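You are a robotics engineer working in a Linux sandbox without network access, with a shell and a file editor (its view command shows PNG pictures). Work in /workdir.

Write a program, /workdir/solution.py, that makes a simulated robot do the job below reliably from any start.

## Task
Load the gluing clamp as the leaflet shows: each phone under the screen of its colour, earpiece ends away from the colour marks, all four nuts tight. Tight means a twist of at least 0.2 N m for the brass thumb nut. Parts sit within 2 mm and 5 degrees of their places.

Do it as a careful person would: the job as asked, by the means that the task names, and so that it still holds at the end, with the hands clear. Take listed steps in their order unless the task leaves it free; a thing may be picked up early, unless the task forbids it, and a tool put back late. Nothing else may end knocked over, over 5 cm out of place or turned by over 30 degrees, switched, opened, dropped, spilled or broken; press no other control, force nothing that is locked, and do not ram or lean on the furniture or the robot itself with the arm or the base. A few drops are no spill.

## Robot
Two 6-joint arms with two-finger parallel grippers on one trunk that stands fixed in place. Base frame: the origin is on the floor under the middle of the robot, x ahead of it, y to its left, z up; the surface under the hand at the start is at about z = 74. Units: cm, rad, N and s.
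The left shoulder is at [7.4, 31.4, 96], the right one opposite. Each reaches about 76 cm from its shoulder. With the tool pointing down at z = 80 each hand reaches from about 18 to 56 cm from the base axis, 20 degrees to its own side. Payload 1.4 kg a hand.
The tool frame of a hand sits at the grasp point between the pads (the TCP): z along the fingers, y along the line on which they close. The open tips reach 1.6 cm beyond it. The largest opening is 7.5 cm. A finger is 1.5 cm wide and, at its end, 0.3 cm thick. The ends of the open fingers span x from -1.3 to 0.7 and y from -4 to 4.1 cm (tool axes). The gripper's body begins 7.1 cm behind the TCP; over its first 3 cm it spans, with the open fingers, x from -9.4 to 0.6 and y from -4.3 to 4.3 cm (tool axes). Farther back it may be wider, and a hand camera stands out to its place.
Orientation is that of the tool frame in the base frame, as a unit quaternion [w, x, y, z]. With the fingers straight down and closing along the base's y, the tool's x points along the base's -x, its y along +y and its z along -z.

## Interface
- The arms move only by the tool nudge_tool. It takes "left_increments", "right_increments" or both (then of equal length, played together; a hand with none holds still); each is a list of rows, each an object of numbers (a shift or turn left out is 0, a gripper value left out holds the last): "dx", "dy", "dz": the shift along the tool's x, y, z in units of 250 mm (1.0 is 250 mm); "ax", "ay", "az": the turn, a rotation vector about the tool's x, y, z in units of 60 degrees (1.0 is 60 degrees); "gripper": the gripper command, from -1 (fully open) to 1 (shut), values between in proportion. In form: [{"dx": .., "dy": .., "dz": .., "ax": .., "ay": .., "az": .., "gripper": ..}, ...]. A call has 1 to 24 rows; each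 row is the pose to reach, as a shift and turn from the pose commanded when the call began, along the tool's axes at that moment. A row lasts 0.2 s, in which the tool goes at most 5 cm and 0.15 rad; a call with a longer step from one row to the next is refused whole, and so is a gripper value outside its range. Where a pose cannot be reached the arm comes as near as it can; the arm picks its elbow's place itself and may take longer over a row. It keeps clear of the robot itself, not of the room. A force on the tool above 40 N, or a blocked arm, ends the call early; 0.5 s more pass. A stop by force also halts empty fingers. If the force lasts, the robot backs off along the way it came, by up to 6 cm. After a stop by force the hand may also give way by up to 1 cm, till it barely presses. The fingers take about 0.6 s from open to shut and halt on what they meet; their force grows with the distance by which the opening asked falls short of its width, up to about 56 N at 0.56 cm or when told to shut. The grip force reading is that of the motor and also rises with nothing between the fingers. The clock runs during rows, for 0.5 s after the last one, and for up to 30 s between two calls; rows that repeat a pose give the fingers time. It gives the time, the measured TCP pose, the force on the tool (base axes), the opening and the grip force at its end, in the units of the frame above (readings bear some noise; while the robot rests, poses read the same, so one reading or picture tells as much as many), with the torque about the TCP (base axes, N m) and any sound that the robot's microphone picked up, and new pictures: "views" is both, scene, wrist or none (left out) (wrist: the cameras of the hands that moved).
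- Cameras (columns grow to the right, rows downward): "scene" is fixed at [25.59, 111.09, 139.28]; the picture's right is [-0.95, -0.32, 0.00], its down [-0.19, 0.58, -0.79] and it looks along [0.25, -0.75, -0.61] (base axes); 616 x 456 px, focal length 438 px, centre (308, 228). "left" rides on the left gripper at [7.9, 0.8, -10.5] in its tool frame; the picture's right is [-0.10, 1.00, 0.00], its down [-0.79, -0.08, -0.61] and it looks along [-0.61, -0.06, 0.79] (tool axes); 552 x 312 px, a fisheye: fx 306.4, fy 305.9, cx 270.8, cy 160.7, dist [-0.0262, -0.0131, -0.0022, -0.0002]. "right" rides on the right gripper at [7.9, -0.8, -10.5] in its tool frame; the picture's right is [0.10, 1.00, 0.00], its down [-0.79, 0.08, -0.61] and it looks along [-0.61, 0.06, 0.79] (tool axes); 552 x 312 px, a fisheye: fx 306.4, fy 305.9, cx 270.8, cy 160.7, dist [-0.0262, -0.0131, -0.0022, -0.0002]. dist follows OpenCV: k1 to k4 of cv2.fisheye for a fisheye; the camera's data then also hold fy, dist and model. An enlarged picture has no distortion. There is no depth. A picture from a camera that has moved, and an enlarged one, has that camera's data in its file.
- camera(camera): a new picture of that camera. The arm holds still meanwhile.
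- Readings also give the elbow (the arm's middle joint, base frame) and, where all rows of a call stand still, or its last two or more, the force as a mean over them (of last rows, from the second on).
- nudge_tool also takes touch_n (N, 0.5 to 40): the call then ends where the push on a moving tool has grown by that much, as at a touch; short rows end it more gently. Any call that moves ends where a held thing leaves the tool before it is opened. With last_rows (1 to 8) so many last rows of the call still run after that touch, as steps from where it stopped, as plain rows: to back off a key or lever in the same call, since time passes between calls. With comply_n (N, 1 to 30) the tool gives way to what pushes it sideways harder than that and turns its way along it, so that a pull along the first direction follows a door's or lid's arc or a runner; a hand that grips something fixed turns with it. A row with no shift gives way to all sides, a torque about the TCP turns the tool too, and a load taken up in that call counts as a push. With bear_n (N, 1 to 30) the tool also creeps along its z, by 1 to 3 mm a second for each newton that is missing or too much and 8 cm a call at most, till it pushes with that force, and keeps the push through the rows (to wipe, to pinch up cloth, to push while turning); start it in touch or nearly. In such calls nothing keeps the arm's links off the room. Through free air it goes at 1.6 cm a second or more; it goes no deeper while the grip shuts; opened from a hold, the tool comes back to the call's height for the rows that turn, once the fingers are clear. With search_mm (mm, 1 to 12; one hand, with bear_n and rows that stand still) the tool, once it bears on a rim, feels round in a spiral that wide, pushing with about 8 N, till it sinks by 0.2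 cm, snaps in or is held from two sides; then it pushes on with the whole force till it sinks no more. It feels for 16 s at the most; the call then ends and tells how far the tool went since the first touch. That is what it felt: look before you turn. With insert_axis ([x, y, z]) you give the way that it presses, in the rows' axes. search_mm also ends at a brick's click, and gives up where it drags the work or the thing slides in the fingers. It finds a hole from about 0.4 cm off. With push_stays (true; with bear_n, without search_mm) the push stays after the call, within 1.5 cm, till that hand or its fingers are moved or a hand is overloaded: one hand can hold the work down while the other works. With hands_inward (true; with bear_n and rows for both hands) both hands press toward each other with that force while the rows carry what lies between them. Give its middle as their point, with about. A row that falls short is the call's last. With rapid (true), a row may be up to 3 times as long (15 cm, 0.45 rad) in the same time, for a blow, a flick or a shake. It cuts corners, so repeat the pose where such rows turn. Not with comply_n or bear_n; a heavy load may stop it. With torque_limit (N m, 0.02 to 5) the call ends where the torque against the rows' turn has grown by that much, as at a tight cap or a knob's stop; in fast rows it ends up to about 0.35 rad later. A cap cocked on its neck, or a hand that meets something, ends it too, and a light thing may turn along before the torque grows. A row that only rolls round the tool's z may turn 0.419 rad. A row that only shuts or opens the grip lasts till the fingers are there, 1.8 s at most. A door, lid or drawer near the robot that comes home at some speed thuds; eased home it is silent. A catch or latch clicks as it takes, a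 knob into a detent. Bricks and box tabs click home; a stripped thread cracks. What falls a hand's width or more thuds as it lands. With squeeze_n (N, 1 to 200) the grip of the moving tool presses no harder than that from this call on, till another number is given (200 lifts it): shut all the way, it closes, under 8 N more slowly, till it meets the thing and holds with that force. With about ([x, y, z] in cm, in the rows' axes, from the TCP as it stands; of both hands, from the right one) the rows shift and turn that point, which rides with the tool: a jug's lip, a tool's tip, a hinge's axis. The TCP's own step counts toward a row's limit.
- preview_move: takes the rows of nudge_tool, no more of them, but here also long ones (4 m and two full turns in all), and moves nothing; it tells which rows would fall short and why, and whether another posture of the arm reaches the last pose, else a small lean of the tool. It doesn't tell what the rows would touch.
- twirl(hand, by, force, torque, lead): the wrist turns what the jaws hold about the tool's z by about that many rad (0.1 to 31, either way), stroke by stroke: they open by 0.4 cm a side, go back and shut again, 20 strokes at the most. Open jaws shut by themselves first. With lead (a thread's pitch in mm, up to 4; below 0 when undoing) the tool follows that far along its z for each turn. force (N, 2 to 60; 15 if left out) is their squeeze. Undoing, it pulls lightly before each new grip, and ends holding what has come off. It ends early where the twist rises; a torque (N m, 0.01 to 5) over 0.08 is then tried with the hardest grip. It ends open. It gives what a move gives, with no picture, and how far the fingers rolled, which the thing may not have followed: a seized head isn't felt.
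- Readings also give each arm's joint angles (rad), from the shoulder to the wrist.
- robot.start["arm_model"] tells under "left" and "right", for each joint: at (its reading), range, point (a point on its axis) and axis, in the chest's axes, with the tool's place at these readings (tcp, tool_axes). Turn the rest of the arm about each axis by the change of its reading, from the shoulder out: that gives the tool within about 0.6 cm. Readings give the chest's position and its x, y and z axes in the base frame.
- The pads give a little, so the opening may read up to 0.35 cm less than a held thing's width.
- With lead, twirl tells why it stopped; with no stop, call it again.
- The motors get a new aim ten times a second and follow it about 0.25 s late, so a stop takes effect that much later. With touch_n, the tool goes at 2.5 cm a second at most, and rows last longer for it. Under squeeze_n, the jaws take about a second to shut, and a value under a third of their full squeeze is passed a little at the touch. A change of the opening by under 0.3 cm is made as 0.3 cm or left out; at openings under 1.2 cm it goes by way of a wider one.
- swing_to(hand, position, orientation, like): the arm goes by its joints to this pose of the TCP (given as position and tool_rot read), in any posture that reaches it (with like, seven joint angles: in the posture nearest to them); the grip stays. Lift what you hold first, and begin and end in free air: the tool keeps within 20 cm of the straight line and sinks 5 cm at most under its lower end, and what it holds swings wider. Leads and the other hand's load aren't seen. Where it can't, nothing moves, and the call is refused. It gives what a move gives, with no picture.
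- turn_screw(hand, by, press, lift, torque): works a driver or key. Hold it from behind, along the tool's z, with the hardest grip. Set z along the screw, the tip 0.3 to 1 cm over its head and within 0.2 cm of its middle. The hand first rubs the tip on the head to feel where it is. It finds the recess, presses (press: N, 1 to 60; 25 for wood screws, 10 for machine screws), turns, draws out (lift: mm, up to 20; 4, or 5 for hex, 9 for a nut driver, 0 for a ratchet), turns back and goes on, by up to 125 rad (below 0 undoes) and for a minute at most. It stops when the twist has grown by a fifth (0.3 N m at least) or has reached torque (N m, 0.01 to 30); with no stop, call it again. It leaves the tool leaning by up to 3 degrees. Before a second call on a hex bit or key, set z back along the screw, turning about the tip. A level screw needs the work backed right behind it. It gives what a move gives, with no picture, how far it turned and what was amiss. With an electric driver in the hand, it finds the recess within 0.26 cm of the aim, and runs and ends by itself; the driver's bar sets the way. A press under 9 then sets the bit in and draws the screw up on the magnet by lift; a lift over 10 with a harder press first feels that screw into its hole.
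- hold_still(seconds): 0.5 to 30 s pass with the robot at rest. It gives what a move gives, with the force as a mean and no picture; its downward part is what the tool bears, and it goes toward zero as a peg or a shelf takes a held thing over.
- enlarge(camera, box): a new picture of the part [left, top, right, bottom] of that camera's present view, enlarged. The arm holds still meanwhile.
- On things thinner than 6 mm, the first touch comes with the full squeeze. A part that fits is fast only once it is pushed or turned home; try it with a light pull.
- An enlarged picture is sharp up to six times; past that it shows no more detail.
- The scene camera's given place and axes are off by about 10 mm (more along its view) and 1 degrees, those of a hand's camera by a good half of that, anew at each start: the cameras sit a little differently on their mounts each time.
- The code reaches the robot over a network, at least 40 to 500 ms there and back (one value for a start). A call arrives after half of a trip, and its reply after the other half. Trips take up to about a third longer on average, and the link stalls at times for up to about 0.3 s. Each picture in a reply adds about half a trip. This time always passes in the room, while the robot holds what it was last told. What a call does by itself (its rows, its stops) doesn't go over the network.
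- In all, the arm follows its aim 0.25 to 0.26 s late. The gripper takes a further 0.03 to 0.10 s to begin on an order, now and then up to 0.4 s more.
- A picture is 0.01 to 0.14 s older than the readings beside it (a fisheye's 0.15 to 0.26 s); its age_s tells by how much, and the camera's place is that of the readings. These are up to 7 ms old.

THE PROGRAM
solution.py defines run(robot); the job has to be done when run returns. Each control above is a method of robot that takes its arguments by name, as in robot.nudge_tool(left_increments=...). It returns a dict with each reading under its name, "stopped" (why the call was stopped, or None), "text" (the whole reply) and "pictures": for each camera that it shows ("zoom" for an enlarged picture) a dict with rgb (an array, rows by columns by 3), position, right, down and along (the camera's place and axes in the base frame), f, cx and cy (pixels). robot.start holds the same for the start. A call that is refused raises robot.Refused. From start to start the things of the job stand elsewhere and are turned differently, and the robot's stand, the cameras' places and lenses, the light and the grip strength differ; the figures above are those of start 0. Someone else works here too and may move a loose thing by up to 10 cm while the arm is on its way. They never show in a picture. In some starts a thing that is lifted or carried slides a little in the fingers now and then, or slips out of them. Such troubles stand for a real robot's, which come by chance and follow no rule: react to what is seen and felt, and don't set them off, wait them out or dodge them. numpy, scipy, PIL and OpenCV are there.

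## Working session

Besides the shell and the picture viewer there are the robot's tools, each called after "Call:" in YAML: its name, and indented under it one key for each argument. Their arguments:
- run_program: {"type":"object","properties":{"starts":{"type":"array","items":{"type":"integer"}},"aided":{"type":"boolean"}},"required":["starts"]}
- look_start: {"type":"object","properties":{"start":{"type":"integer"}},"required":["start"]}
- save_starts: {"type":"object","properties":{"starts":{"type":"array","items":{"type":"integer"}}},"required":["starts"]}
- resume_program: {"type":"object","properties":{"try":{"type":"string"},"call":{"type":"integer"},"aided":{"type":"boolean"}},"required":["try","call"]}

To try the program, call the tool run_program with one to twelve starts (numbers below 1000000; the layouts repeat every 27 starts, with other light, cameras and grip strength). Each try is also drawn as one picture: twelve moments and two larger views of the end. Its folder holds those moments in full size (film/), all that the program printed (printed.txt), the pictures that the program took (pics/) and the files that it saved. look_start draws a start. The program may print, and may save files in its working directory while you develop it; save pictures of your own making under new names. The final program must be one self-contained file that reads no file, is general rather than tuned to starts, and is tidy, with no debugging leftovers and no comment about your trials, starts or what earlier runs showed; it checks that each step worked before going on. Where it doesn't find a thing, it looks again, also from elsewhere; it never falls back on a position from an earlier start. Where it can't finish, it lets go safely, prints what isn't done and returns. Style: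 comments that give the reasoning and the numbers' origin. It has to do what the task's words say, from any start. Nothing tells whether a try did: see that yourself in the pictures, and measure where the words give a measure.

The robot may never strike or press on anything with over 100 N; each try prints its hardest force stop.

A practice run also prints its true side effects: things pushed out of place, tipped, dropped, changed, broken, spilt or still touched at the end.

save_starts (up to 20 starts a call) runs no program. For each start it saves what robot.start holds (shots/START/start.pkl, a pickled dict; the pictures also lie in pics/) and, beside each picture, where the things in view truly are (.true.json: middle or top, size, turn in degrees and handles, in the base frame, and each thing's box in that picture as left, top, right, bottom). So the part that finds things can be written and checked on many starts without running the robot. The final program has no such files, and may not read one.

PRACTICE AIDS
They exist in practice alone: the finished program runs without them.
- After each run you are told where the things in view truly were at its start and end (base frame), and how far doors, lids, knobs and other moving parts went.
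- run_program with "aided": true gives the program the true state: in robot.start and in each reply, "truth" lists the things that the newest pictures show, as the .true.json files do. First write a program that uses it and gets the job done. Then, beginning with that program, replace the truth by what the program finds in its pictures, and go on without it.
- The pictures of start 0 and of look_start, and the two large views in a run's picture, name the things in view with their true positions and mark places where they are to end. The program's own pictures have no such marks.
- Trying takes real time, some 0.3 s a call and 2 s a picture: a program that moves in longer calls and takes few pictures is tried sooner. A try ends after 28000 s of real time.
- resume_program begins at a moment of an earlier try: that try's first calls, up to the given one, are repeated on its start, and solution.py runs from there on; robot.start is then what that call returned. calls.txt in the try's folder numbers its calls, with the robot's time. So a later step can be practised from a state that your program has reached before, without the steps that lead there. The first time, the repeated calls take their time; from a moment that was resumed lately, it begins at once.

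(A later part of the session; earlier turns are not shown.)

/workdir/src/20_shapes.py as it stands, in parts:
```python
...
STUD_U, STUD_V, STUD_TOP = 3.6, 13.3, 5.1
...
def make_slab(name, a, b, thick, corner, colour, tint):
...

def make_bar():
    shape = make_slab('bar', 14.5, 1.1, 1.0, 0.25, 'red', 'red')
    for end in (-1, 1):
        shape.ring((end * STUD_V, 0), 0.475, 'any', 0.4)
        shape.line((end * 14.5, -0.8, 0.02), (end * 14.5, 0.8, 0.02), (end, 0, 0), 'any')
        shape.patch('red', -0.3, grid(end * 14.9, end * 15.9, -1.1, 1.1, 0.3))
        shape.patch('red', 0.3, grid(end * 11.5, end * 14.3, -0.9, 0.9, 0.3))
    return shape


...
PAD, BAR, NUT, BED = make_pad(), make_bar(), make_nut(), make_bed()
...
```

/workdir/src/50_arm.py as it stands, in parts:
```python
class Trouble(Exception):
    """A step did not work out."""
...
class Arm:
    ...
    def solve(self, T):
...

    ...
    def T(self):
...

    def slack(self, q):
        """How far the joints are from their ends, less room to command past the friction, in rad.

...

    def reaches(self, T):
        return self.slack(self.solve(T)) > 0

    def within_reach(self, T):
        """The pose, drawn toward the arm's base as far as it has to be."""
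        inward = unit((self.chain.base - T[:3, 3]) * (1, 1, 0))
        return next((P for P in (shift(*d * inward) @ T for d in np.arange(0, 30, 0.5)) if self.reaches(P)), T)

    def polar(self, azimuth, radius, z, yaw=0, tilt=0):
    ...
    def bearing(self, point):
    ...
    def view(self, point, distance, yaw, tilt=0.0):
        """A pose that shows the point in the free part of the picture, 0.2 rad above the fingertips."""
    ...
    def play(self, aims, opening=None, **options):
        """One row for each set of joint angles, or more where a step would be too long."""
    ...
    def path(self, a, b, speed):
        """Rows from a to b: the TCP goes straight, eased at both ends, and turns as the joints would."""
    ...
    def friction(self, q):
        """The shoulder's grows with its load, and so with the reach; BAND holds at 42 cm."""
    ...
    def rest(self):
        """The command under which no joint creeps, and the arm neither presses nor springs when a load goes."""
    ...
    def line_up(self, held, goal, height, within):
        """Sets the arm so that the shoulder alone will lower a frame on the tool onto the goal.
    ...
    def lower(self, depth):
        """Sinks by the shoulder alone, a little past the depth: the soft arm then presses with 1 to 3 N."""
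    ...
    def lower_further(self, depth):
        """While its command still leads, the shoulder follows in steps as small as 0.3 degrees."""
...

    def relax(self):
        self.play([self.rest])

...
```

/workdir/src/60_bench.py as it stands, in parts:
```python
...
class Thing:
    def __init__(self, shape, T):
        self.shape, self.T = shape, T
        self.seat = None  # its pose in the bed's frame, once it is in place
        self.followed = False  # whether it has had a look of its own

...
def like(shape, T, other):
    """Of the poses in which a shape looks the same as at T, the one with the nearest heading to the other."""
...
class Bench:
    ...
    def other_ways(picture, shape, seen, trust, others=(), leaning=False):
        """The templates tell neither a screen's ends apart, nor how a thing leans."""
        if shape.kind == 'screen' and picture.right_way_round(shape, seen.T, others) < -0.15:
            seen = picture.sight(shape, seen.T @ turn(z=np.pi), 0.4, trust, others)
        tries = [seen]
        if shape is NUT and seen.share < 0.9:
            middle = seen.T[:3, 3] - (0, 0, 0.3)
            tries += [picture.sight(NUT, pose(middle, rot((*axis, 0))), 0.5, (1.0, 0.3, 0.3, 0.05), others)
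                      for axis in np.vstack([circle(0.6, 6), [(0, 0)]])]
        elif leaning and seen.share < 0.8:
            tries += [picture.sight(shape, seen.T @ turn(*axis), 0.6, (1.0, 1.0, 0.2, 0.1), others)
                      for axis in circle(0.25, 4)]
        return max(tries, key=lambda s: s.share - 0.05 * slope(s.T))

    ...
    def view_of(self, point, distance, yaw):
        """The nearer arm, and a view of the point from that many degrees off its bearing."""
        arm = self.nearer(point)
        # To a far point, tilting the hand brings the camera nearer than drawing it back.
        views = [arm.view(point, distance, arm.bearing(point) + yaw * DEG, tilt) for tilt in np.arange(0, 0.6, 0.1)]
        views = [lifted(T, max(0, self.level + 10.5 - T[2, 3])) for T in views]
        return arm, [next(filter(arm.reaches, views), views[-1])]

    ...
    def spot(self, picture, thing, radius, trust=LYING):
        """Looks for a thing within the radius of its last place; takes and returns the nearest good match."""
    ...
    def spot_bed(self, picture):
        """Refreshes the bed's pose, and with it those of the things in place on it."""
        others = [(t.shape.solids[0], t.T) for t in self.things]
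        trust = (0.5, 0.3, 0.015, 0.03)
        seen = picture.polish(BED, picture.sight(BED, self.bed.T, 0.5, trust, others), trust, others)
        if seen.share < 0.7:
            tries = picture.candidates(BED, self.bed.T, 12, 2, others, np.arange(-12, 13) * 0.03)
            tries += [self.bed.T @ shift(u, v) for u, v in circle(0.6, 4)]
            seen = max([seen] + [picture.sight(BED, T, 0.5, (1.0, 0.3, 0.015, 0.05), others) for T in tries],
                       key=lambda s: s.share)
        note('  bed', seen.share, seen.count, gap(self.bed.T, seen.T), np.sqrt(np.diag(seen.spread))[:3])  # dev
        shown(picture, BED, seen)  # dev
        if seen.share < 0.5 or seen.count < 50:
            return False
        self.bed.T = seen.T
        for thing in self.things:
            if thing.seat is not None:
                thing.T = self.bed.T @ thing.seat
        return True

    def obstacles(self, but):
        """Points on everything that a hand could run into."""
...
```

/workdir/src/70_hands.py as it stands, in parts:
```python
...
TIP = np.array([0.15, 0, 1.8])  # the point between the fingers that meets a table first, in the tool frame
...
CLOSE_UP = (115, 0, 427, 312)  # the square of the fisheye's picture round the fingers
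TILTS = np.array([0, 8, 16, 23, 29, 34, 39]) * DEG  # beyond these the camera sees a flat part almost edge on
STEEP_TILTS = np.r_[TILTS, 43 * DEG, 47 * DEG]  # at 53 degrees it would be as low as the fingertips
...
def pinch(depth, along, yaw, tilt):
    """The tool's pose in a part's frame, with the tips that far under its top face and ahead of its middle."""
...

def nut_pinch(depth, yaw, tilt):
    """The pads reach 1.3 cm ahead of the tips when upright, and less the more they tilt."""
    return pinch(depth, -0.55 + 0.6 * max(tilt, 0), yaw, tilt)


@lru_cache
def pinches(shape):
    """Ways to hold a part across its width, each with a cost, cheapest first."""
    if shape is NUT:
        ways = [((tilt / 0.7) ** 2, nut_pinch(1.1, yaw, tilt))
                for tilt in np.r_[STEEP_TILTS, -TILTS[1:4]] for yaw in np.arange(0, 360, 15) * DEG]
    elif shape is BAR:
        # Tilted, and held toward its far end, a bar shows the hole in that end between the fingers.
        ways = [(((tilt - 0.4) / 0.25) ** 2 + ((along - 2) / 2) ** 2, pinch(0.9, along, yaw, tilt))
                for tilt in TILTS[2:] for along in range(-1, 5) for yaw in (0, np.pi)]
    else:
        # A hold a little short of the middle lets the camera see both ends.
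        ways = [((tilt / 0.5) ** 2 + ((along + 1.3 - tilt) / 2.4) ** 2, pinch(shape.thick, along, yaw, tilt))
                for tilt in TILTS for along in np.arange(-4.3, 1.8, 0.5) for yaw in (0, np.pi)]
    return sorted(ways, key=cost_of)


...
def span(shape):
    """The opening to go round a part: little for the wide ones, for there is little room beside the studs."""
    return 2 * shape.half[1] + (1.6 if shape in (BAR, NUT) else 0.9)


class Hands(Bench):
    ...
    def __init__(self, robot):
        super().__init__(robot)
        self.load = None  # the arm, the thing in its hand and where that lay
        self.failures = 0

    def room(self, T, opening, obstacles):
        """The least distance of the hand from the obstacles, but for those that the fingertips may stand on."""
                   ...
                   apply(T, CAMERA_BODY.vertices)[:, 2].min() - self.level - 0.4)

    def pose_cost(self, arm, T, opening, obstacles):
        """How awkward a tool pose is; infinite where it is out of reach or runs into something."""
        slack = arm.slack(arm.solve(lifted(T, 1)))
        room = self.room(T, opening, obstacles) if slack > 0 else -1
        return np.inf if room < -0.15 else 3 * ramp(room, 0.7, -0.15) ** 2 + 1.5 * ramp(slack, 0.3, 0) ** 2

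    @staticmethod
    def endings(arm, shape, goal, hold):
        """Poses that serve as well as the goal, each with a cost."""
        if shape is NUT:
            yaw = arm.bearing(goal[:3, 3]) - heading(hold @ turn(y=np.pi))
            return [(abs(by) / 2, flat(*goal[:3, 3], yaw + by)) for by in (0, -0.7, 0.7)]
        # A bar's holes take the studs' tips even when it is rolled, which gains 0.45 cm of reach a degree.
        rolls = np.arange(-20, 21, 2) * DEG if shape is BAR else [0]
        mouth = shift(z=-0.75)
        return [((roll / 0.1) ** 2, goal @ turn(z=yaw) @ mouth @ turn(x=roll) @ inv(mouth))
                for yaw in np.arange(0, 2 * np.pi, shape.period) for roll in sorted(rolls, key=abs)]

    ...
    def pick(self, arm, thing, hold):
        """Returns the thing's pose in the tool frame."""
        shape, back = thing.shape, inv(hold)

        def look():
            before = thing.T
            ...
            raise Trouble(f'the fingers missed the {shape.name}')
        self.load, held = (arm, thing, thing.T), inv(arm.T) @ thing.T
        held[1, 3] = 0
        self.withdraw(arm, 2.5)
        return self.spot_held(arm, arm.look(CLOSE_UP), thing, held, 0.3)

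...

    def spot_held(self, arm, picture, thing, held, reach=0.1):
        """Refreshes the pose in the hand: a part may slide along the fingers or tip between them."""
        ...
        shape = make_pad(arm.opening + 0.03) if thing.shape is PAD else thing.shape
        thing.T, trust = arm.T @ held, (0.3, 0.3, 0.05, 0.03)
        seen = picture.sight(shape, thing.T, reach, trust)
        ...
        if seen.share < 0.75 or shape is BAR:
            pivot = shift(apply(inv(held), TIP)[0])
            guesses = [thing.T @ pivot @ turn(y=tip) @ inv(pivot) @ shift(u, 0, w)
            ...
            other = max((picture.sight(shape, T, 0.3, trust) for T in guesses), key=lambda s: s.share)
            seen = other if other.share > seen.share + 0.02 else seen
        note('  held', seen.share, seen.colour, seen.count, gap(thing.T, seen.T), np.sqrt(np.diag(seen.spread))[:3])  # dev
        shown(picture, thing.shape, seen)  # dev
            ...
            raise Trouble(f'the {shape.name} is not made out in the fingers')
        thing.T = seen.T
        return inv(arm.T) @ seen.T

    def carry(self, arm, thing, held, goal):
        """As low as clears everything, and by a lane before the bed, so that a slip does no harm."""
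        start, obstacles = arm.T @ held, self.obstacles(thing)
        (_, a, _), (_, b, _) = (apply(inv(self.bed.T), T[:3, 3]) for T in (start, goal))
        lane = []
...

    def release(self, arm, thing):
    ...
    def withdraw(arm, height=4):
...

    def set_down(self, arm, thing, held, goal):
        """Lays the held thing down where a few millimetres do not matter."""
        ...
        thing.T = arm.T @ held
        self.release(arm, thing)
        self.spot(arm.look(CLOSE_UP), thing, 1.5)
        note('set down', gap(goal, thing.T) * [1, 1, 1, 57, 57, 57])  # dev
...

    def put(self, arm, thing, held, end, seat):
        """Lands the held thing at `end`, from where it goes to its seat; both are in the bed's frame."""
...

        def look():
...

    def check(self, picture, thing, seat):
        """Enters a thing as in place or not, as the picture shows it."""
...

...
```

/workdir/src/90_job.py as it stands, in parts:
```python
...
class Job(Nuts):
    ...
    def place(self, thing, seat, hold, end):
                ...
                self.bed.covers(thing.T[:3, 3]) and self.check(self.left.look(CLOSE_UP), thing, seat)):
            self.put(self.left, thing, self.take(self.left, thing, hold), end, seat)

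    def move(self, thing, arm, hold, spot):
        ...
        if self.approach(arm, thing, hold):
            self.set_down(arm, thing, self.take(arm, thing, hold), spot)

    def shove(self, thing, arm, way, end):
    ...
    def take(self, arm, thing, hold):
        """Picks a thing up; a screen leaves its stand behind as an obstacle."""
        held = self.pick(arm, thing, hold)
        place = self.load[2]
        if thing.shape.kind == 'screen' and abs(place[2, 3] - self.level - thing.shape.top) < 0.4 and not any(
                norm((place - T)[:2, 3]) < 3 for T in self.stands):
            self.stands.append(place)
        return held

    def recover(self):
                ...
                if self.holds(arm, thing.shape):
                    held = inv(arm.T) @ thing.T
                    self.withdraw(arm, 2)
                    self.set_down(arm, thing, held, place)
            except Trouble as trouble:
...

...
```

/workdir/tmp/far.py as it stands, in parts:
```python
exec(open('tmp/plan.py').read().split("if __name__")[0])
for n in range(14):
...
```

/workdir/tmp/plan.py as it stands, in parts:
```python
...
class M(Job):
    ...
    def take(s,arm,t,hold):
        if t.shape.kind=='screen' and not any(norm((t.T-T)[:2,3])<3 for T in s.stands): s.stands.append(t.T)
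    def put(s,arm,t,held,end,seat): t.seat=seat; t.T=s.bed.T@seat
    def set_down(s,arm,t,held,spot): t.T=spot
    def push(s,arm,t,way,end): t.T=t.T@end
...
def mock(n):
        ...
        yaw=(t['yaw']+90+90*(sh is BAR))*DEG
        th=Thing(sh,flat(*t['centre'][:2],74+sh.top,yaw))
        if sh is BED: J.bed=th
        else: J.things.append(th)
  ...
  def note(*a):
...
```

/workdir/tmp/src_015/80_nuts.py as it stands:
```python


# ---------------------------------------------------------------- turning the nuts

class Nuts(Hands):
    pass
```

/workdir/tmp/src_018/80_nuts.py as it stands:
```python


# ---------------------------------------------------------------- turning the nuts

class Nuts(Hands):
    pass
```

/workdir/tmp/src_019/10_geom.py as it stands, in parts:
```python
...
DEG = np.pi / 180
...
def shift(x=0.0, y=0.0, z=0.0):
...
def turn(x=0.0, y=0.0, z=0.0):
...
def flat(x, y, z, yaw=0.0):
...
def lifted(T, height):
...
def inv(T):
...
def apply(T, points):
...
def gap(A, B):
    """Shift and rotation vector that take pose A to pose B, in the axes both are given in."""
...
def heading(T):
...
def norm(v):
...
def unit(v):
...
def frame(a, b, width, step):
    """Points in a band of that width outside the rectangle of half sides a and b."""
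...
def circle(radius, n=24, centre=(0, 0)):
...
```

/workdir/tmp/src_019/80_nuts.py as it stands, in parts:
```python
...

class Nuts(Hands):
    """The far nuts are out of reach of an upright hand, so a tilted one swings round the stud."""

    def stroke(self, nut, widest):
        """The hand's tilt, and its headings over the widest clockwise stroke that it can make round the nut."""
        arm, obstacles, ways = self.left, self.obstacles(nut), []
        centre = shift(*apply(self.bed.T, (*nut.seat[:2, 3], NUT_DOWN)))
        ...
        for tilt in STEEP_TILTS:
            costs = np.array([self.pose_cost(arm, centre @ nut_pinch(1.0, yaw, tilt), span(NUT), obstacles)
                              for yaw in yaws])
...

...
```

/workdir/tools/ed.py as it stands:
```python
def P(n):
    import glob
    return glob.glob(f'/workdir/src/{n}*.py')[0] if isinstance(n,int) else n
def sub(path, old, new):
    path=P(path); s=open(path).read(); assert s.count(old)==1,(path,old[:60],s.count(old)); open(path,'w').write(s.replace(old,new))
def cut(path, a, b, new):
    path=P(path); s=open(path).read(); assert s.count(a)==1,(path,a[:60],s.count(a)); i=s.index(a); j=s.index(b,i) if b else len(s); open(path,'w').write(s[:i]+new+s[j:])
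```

```bash
cd /workdir && cp -r src tmp/src_021 && python3 - <<'E'
import sys; sys.path.insert(0,'tools')
from ed import *
sub(20,"""def make_bar():
    shape = make_slab('bar', 14.5, 1.1, 1.0, 0.25, 'red', 'red')""","""def make_bar():
    \"\"\"It is 2.2 wide, but its rounded edges make it look 0.03 narrower.\"\"\"
    shape = make_slab('bar', 14.5, 1.085, 1.0, 0.25, 'red', 'red')""")
sub(50,"""    def reaches(self, T):
        return self.slack(self.solve(T)) > 0

    def within_reach(self, T):
        \"\"\"The pose, drawn toward the arm's base as far as it has to be.\"\"\"
        inward = unit((self.chain.base - T[:3, 3]) * (1, 1, 0))
        return next((P for P in (shift(*d * inward) @ T for d in np.arange(0, 30, 0.5)) if self.reaches(P)), T)
""","""    def headroom(self, T):
        \"\"\"How far the camera is from where the robot's body stops it or blocks its view: column and beam.\"\"\"
        x, y, z = apply(T, self.given_mount[:3, 3])
        return min(norm((x, y) - self.chain.base[:2]) - 11, max(x - 20, z - 91, (x - 20 + z - 87) / 1.4))

    def reaches(self, T):
        return self.slack(self.solve(T)) > 0 and self.headroom(T) > 0

    def within_reach(self, T):
        \"\"\"The pose, shifted toward the arm's base or away from it as far as it has to be.\"\"\"
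        inward = unit((self.chain.base - T[:3, 3]) * (1, 1, 0))
        shifted = (shift(*d * inward) @ T for d in sorted(np.arange(-10, 30, 0.5), key=abs))
        return next(filter(self.reaches, shifted), T)
""")
sub(50,"""    def relax(self):""","""    def wiggle(self, size):
        \"\"\"Works the tool that many cm to and fro in a star, under the standing push, so that a hole finds its stud.

        The swivel and the wrist's pitch do it, on levers of about 48 and 22 cm: they have little friction.
        \"\"\"
        middle, joints, aims = self.aim, np.eye(6)[[0, 3]], []
        for way, share in (((1, 0), 1), ((0, 1), 1), ((1, 1), 0.8), ((1, -1), 0.8), ((1, 1), 0.2)):
            swing = way * (self.band[[0, 3]] + share * size / np.array([48, 22])) @ joints
            aims += [middle + swing] * 2 + [middle - swing] * 2
        before = self.T  # dev
        self.play(aims + [middle] * 2)
        note('wiggle', size, gap(before, self.T) * [1, 1, 1, 57, 57, 57])  # dev

    def drag(self, way):
        \"\"\"Pulls a heavy thing along. The arm is soft, so each joint is commanded ahead by all that it has lagged.\"\"\"
        start, lead, length = self.T, np.zeros(6), norm(way)
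        for _ in range(30):
            done = (self.T - start)[:3, 3] @ unit(way)
            if done > length - 0.25 or np.abs(lead).max() > 0.45:
                break
            q = self.solve(shift(*unit(way) * min(done + 0.8, length)) @ start)
            self.play([q + self.bias + lead] * 3)
            lead += 0.9 * (q - self.q)
            note('drag', done, lead / DEG, gap(start, self.T) * [1, 1, 1, 57, 57, 57], self.reply[self.side + '_ft_force'])  # dev
        self.play([self.rest + share * lead for share in (0.6, 0.3, 0, 0)])

    def relax(self):""")
sub(60,"if shape is NUT and seen.share < 0.9:","if shape is NUT and seen.share < 0.93:")
sub(60,"for axis in np.vstack([circle(0.6, 6), [(0, 0)]])]","for axis in np.vstack([circle(0.75, 8), [(0, 0)]])]")
sub(60,"""        views = [arm.view(point, distance, arm.bearing(point) + yaw * DEG, tilt) for tilt in np.arange(0, 0.6, 0.1)]
""","""        tilts = np.arange(0, 0.6, 0.1) * np.sign(norm((point - arm.chain.base)[:2]) - 36)
        views = [arm.view(point, distance, arm.bearing(point) + yaw * DEG, tilt) for tilt in tilts]
""")
sub(60,"# To a far point, tilting the hand brings the camera nearer than drawing it back.","# Tilting the hand brings the camera nearer to a far point, and tilting it back to a near one.")
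cut(70,"def nut_pinch(depth, yaw, tilt):","    elif shape is BAR:",'''def nut_pinch(depth, yaw, tilt):
    """The pads reach 1.3 cm ahead of the tips when upright, and less the more they tilt.

    Tilted back, as for a nut that has tipped over, the hand swings about the middle of the nut's rim.
    """
    ahead = max(tilt, 0)
    return flat(0, 0, -0.45, yaw) @ turn(y=ahead - tilt) @ pinch(depth - 0.45, -0.55 + 0.6 * ahead, 0, ahead)


@lru_cache
def pinches(shape):
    """Ways to hold a part across its width, each with a cost, cheapest first."""
    if shape is NUT:
        ways = [((tilt / 0.7) ** 2, nut_pinch(1.1, yaw, tilt))
                for tilt in np.r_[STEEP_TILTS, np.arange(-60, 0, 10) * DEG] for yaw in np.arange(0, 360, 15) * DEG]
''')
sub(70,"""        ways = [(((tilt - 0.4) / 0.25) ** 2 + ((along - 2) / 2) ** 2, pinch(0.9, along, yaw, tilt))
                for tilt in TILTS[2:] for along in range(-1, 5) for yaw in (0, np.pi)]""","""        ways = [(((tilt - 0.28) / 0.15) ** 2 + ((along - 3) / 2) ** 2, pinch(0.9, along, yaw, tilt))
                for tilt in TILTS[2:5] for along in range(1, 5) for yaw in (0, np.pi)]""")
sub(70,"""    return 2 * shape.half[1] + (1.6 if shape in (BAR, NUT) else 0.9)""","""    return 2 * shape.half[1] + {NUT: 2.4, BAR: 1.6}.get(shape, 0.9)""")
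sub(70,"""        room = self.room(T, opening, obstacles) if slack > 0 else -1""","""        room = min(self.room(T, opening, obstacles), arm.headroom(T)) if slack > 0 else -1""")
cut(70,"""    @staticmethod
    def endings(""","        # A bar's holes take",'''    def endings(self, arm, shape, goal, hold):
        """Poses that serve as well as the goal, each with a cost."""
        if shape is NUT:
            # Let go on the mat with a lean of up to 0.5 rad, a nut falls upright; the hand then tilts back less.
            hand = hold @ turn(y=np.pi)
            lean = max(0, -np.arcsin(hand[2, 0]) - 0.55)
            upright = flat(*goal[:3, 3], arm.bearing(goal[:3, 3]))
            return [(abs(by) / 2 + lean, upright @ turn(z=by) @ turn(y=-lean) @ turn(z=-heading(hand)))
                    for by in (0, -0.7, 0.7, -1.4, 1.4) if not lean or goal[2, 3] < self.level + 5]
''')
sub(70,"rolls = np.arange(-20, 21, 2) * DEG if shape is BAR else [0]","rolls = np.arange(-12, 13, 2) * DEG if shape is BAR else [0]")
sub(70,"seen = other if other.share > seen.share + 0.02 else seen\n        note('  held'","seen = other if other.share > seen.share + 0.05 else seen\n        note('  held'")
cut(70,"    def put(self, arm, thing, held, end, seat):","    def check(self, picture",'''    def miss(self, arm, thing, end):
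        """How far the held thing is from a pose in the bed's frame; both are measured in one picture."""
        picture = arm.look(CLOSE_UP)
        self.spot_held(arm, picture, thing)
        if not (self.spot_bed(picture) or self.spot_bed(arm.look())):
            raise Trouble('the bed is not made out')
        miss = gap(end, inv(self.bed.T) @ thing.T)
        note('miss', miss * [1, 1, 1, 57, 57, 57])  # dev
        return miss

    def hover(self, arm, thing, end, miss):
        """Lines the held thing up over its place; returns its height over it."""
        for _ in range(3):
            if not arm.line_up(thing.held, self.bed.T @ end, 1.0, 0.05):
                break
            miss = self.miss(arm, thing, end)
        return miss[2]

    def lay(self, arm, thing, end):
        """Lands a flat part, anew till it is within the play of its nest."""
        miss = self.miss(arm, thing, end)
        if thing.shape.kind == 'screen':
            # Tips that stand out under a screen meet the phone's rim first; it drops the rest.
            end = lifted(end, max(0, -apply(inv(thing.held), TIP)[2] - thing.shape.thick))
        for attempt in range(7):
            arm.lower(self.hover(arm, thing, end, miss))
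            miss = self.miss(arm, thing, end)
            if miss[2] > 0.1 and norm(miss[:2]) < 0.2:
                arm.lower_further(0.4)
                miss = self.miss(arm, thing, end)
            arm.relax()
            if miss[2] < 0.3 and norm(miss[:2]) < 0.08 + 0.012 * attempt and abs(miss[5]) < 0.02:
                return
        raise Trouble(f'the {thing.shape.name} does not land in its place')

    def work_down(self, arm, thing, end, height, depth):
        """Lowers a bar or a nut to that depth under the studs' tips, with a wiggle wherever it hangs."""
        idle = 0
        while idle < 2:
            before, step = arm.T, min(max(height, 0) + 0.9, height + depth)
            arm.lower(step)
            if (before - arm.T)[2, 3] < step - 0.3 or idle:
                arm.wiggle(0.6 + 0.3 * idle)
            miss = self.miss(arm, thing, end)
            # One end of a bar may hang while the other goes down; 0.01 rad of its slope is noise.
            last, height = height, miss[2] + (thing.shape is BAR) * STUD_V * max(0, abs(miss[3]) - 0.01)
            if norm(miss[:2]) > 0.9:
                break
            if height < 0.3 - depth:
                return height
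            idle = idle + 1 if height > min(last, 0) - 0.3 else 0
        self.withdraw(arm, 1 - miss[2])

    def thread(self, arm, thing, end, seat):
        """Brings a bar or a nut from the studs' tips at `end` down to its seat."""
        depth = (end - seat)[2, 3]
        # The distance from the camera is the least sure, so the studs are felt for to either side of it.
        for offset in (0, 0.35, -0.35, 0, 0.7, -0.7):
            ahead = unit((inv(self.bed.T) @ arm.T)[:3, 0] * (-1, -1, 0))
            aim = shift(*offset * ahead) @ end
            height = self.hover(arm, thing, aim, self.miss(arm, thing, aim))
            height = self.work_down(arm, thing, end, height, min(depth, 1.7))
            if height is not None and thing.shape is BAR:
                self.draw_near(arm, thing)
                height = self.work_down(arm, thing, end, self.miss(arm, thing, end)[2], depth - 0.15)
            if height is not None:
                return arm.relax()
        raise Trouble(f'the {thing.shape.name} does not go onto its studs')

    def draw_near(self, arm, bar):
        """With a bar on its studs as a handle, pulls the bed nearer if the next bar's place is out of reach.

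        A hand that is upright across the bar reaches 51 cm. The bed may end 5 cm from where it stood.
        """
        beyond = STUD_U - apply(inv(self.bed.T), arm.chain.base)[0] - 51
        length = min(beyond, 3.8 - self.drawn)
        if length > 1 and not any(t.shape is BAR and t.seat is not None for t in self.things):
            before = arm.T
            try:
                arm.drag(-length * unit(self.bed.T[:3, 0] * (1, 1, 0)))
            finally:
                way = (arm.T - before)[:3, 3] * (1, 1, 0)
                self.drawn += norm(way)
                self.move_bed(shift(*way) @ self.bed.T)

    def put(self, arm, thing, end, seat):
        """Lands the held thing at `end`, from where it goes to its seat; both are in the bed's frame."""
        self.carry(arm, thing, self.bed.T @ end)
        if thing.shape in (BAR, NUT):
            self.thread(arm, thing, end, seat)
        else:
            self.lay(arm, thing, end)
        self.release(arm, thing)
        thing.T = self.bed.T @ like(thing.shape, seat, end)
        self.check(arm.look(CLOSE_UP), thing, seat)
        self.withdraw(arm)

''')
# held pose lives on the thing
sub(60,"        self.followed = False  #","        self.held = None  # its pose in the tool frame, while a hand has it\n        self.followed = False  #")
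sub(70,"""        \"\"\"Returns the thing's pose in the tool frame.\"\"\"
""","")
sub(70,"""        self.load, held = (arm, thing, thing.T), inv(arm.T) @ thing.T
        held[1, 3] = 0
        self.withdraw(arm, 2.5)
        return self.spot_held(arm, arm.look(CLOSE_UP), thing, held, 0.3)""","""        self.load, thing.held = (arm, thing, thing.T), inv(arm.T) @ thing.T
        thing.held[1, 3] = 0
        self.withdraw(arm, 2.5)
        self.spot_held(arm, arm.look(CLOSE_UP), thing, 0.3)""")
sub(70,"def spot_held(self, arm, picture, thing, held, reach=0.1):","def spot_held(self, arm, picture, thing, reach=0.1):")
sub(70,"thing.T, trust = arm.T @ held, (0.3, 0.3, 0.05, 0.03)","thing.T, trust = arm.T @ thing.held, (0.3, 0.3, 0.05, 0.03)")
sub(70,"pivot = shift(apply(inv(held), TIP)[0])","pivot = shift(apply(inv(thing.held), TIP)[0])")
sub(70,"""        thing.T = seen.T
        return inv(arm.T) @ seen.T
""","""        thing.T, thing.held = seen.T, inv(arm.T) @ seen.T
""")
sub(70,"def carry(self, arm, thing, held, goal):","def carry(self, arm, thing, goal):")
sub(70,"        start, obstacles = arm.T @ held, self.obstacles(thing)\n","        held = thing.held\n        start, obstacles = arm.T @ held, self.obstacles(thing)\n")
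cut(70,"    def set_down(self, arm, thing, held, goal):","        self.release(arm, thing)\n        self.spot(",'''    def set_down(self, arm, thing, goal):
        """Lays the held thing down where a few millimetres do not matter."""
        self.carry(arm, thing, goal)
        self.spot_held(arm, arm.look(CLOSE_UP), thing)
        arm.line_up(thing.held, goal, 1.0, 0.2)
        arm.lower((arm.T @ thing.held - goal)[2, 3] + 0.15)
        arm.relax()
        thing.T = arm.T @ thing.held
''')
sub(70,"        self.failures = 0\n","        self.failures = 0\n        self.drawn = 0.0  # how far the bed has been pulled\n")
sub(60,"""        self.bed.T = seen.T
        for thing in self.things:
            if thing.seat is not None:
                thing.T = self.bed.T @ thing.seat
        return True
""","""        self.move_bed(seen.T)
        return True

    def move_bed(self, T):
        self.bed.T = T
        for thing in self.things:
            if thing.seat is not None:
                thing.T = T @ thing.seat
""")
sub(90,"            self.put(self.left, thing, self.take(self.left, thing, hold), end, seat)","            self.take(self.left, thing, hold)\n            self.put(self.left, thing, end, seat)")
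sub(90,"            self.set_down(arm, thing, self.take(arm, thing, hold), spot)","            self.take(arm, thing, hold)\n            self.set_down(arm, thing, spot)")
sub(90,"        held = self.pick(arm, thing, hold)\n","        self.pick(arm, thing, hold)\n")
sub(90,"            self.stands.append(place)\n        return held\n","            self.stands.append(place)\n")
sub(90,"""                    held = inv(arm.T) @ thing.T
                    self.withdraw(arm, 2)
                    self.set_down(arm, thing, held, place)""","""                    self.withdraw(arm, 2)
                    self.set_down(arm, thing, place)""")
sub(80,"""        arm, obstacles, ways = self.left, self.obstacles(nut), []""","""        arm, obstacles, ways = self.left, self.obstacles(nut), []""")
s=open(P(80)).read().replace("span(NUT)","AJAR").replace("\n\nclass Nuts","AJAR = 3.9  # the opening between strokes\n\n\nclass Nuts",1).replace("motors\nAJAR","motors\nAJAR"); open(P(80),'w').write(s)
sub('tmp/plan.py',"def put(s,arm,t,held,end,seat): t.seat=seat; t.T=s.bed.T@seat","""def put(s,arm,t,end,seat):
        if t.shape is BAR and not s.drawn:
            l=min(STUD_U - apply(inv(s.bed.T), arm.chain.base)[0] - 51,3.8)
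            if l>1: s.drawn=l; s.move_bed(shift(-l)@s.bed.T); print('  drawn',l)
        t.seat=seat; t.T=s.bed.T@seat""")
sub('tmp/plan.py',"def set_down(s,arm,t,held,spot)","def set_down(s,arm,t,spot)")
sub('tmp/plan.py',"th=Thing(sh,flat(*t['centre'][:2],74+sh.top,yaw))","th=Thing(sh,flat(*t['centre'][:2],74+sh.top,yaw))\n        if sh is NUT: th.T=shift(z=-.4)@th.T@turn(z=-yaw)@turn(y=-.8)")
E
sed -n 1,12p src/80_nuts.py; timeout 550 python3 tmp/plan.py q 1 6 12 2>&1 | cut -c1-170 | grep -E "==|bar|nut|STROKE|drawn|FAIL|Err|line"
```

```text
# ---------------------------------------------------------------- turning the nuts

NUT_DOWN = PHONE['gold'].thick + SCREEN['gold'].thick + PAD.thick + PLATEN.thick + BAR.thick + NUT.thick
TIGHT = 0.35  # N m: the 0.2 asked, and room for the error of a twist reckoned from the motors
AJAR = 3.9  # the opening between strokes


class Nuts(Hands):
    """The far nuts are out of reach of an upright hand, so a tilted one swings round the stud."""

== start 1 [46.7 15.0] [('bar', array([34.5, 15.0]), 90), ('bar', array([29.9, 15.0]), 90)] []
  look nut
Trying again: no hold is found for the nut
TROUBLE no hold is found for the nut  3s
FAILED
== start 6 [56.7 15.0] [('bar', array([44.5, 15.0]), 90), ('bar', array([39.9, 15.0]), 90)] []
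  drawn 3.3000000000000043
PLAN bar [39.9 15.0 75.4] to [3.6 0.0 3.5] hold [-2.6  0.0  0.9] 16.00 roll 6.00  8s
RELAY left nut [32.1 38.5 75.4] to [39.9 15.0 75.8] -104.10 hold [0.2 0.0 0.7] 30.00  9s
STROKE [ -3.6 -13.3   5.7] -11.17 23.00 [ 71.6 -71.6]  9s
STROKE [  3.6 -13.3   5.7] -8.27 39.00 [ 50.1 -50.1]  9s
STROKE [-3.6 13.3  5.7] -12.71 0.00 [ 85.9 -85.9]  9s
STROKE [ 3.6 13.3  5.7] -12.12 16.00 [ 85.9 -85.9]  10s
== start 12 [61.7 15.0] [('bar', array([49.5, 15.0]), 90), ('bar', array([44.9, 15.0]), 90)] []
PLAN bar [49.5 15.0 75.4] to [-3.6  0.0  3.5] hold [-2.4  0.0  0.8] 23.00 roll 6.00  7s
  drawn 3.8
PLAN bar [44.9 15.0 75.4] to [3.6 0.0 3.5] hold [-1.4  0.0  0.8] 23.00 roll 12.00  7s
PLAN nut [38.2  5.8 75.8] to [  3.6 -13.3   5.7] hold [-1.2  0.0  0.4] 39.00 roll 0.00  8s
RELAY left nut [38.2 28.2 75.4] to [44.4 15.0 75.8] -36.32 hold [-0.2 -0.1  0.8] 10.00  9s
STROKE [ -3.6 -13.3   5.7] -9.35 34.00 [ 57.3 -57.3]  9s
STROKE [  3.6 -13.3   5.7] -6.61 47.00 [ 43.0 -43.0]  9s
STROKE [-3.6 13.3  5.7] -12.62 8.00 [ 85.9 -85.9]  9s
STROKE [ 3.6 13.3  5.7] -9.62 29.00 [ 57.3 -57.3]  9s
```

```bash
cd /workdir; ls; wc -l src/* dev/*
```

```text
__pycache__
dev
pics
runs
shots
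solution.py
src
start0
tmp
tools
   151 src/10_geom.py
   219 src/20_shapes.py
   248 src/30_vision.py
    60 src/40_kin.py
   319 src/50_arm.py
   331 src/60_bench.py
   378 src/70_hands.py
    84 src/80_nuts.py
   244 src/90_job.py
    30 dev/arm2.py
    39 dev/arm3.py
    59 dev/base.py
    20 dev/cam.py
    20 dev/common.py
    14 dev/e1.py
    35 dev/e2.py
    28 dev/e3.py
    18 dev/e4.py
    40 dev/e5.py
    12 dev/e6.py
    15 dev/e7.py
   102 dev/fit.py
    48 dev/geo.py
    72 dev/geo_bed.py
    33 dev/kin.py
    54 dev/wrap.py
    21 dev/x1.py
    12 dev/x2.py
    11 dev/x3.py
    63 dev/x4.py
     7 dev/x5.py
    14 dev/x6.py
    15 dev/x7.py
    18 dev/x8.py
  2834 total
```

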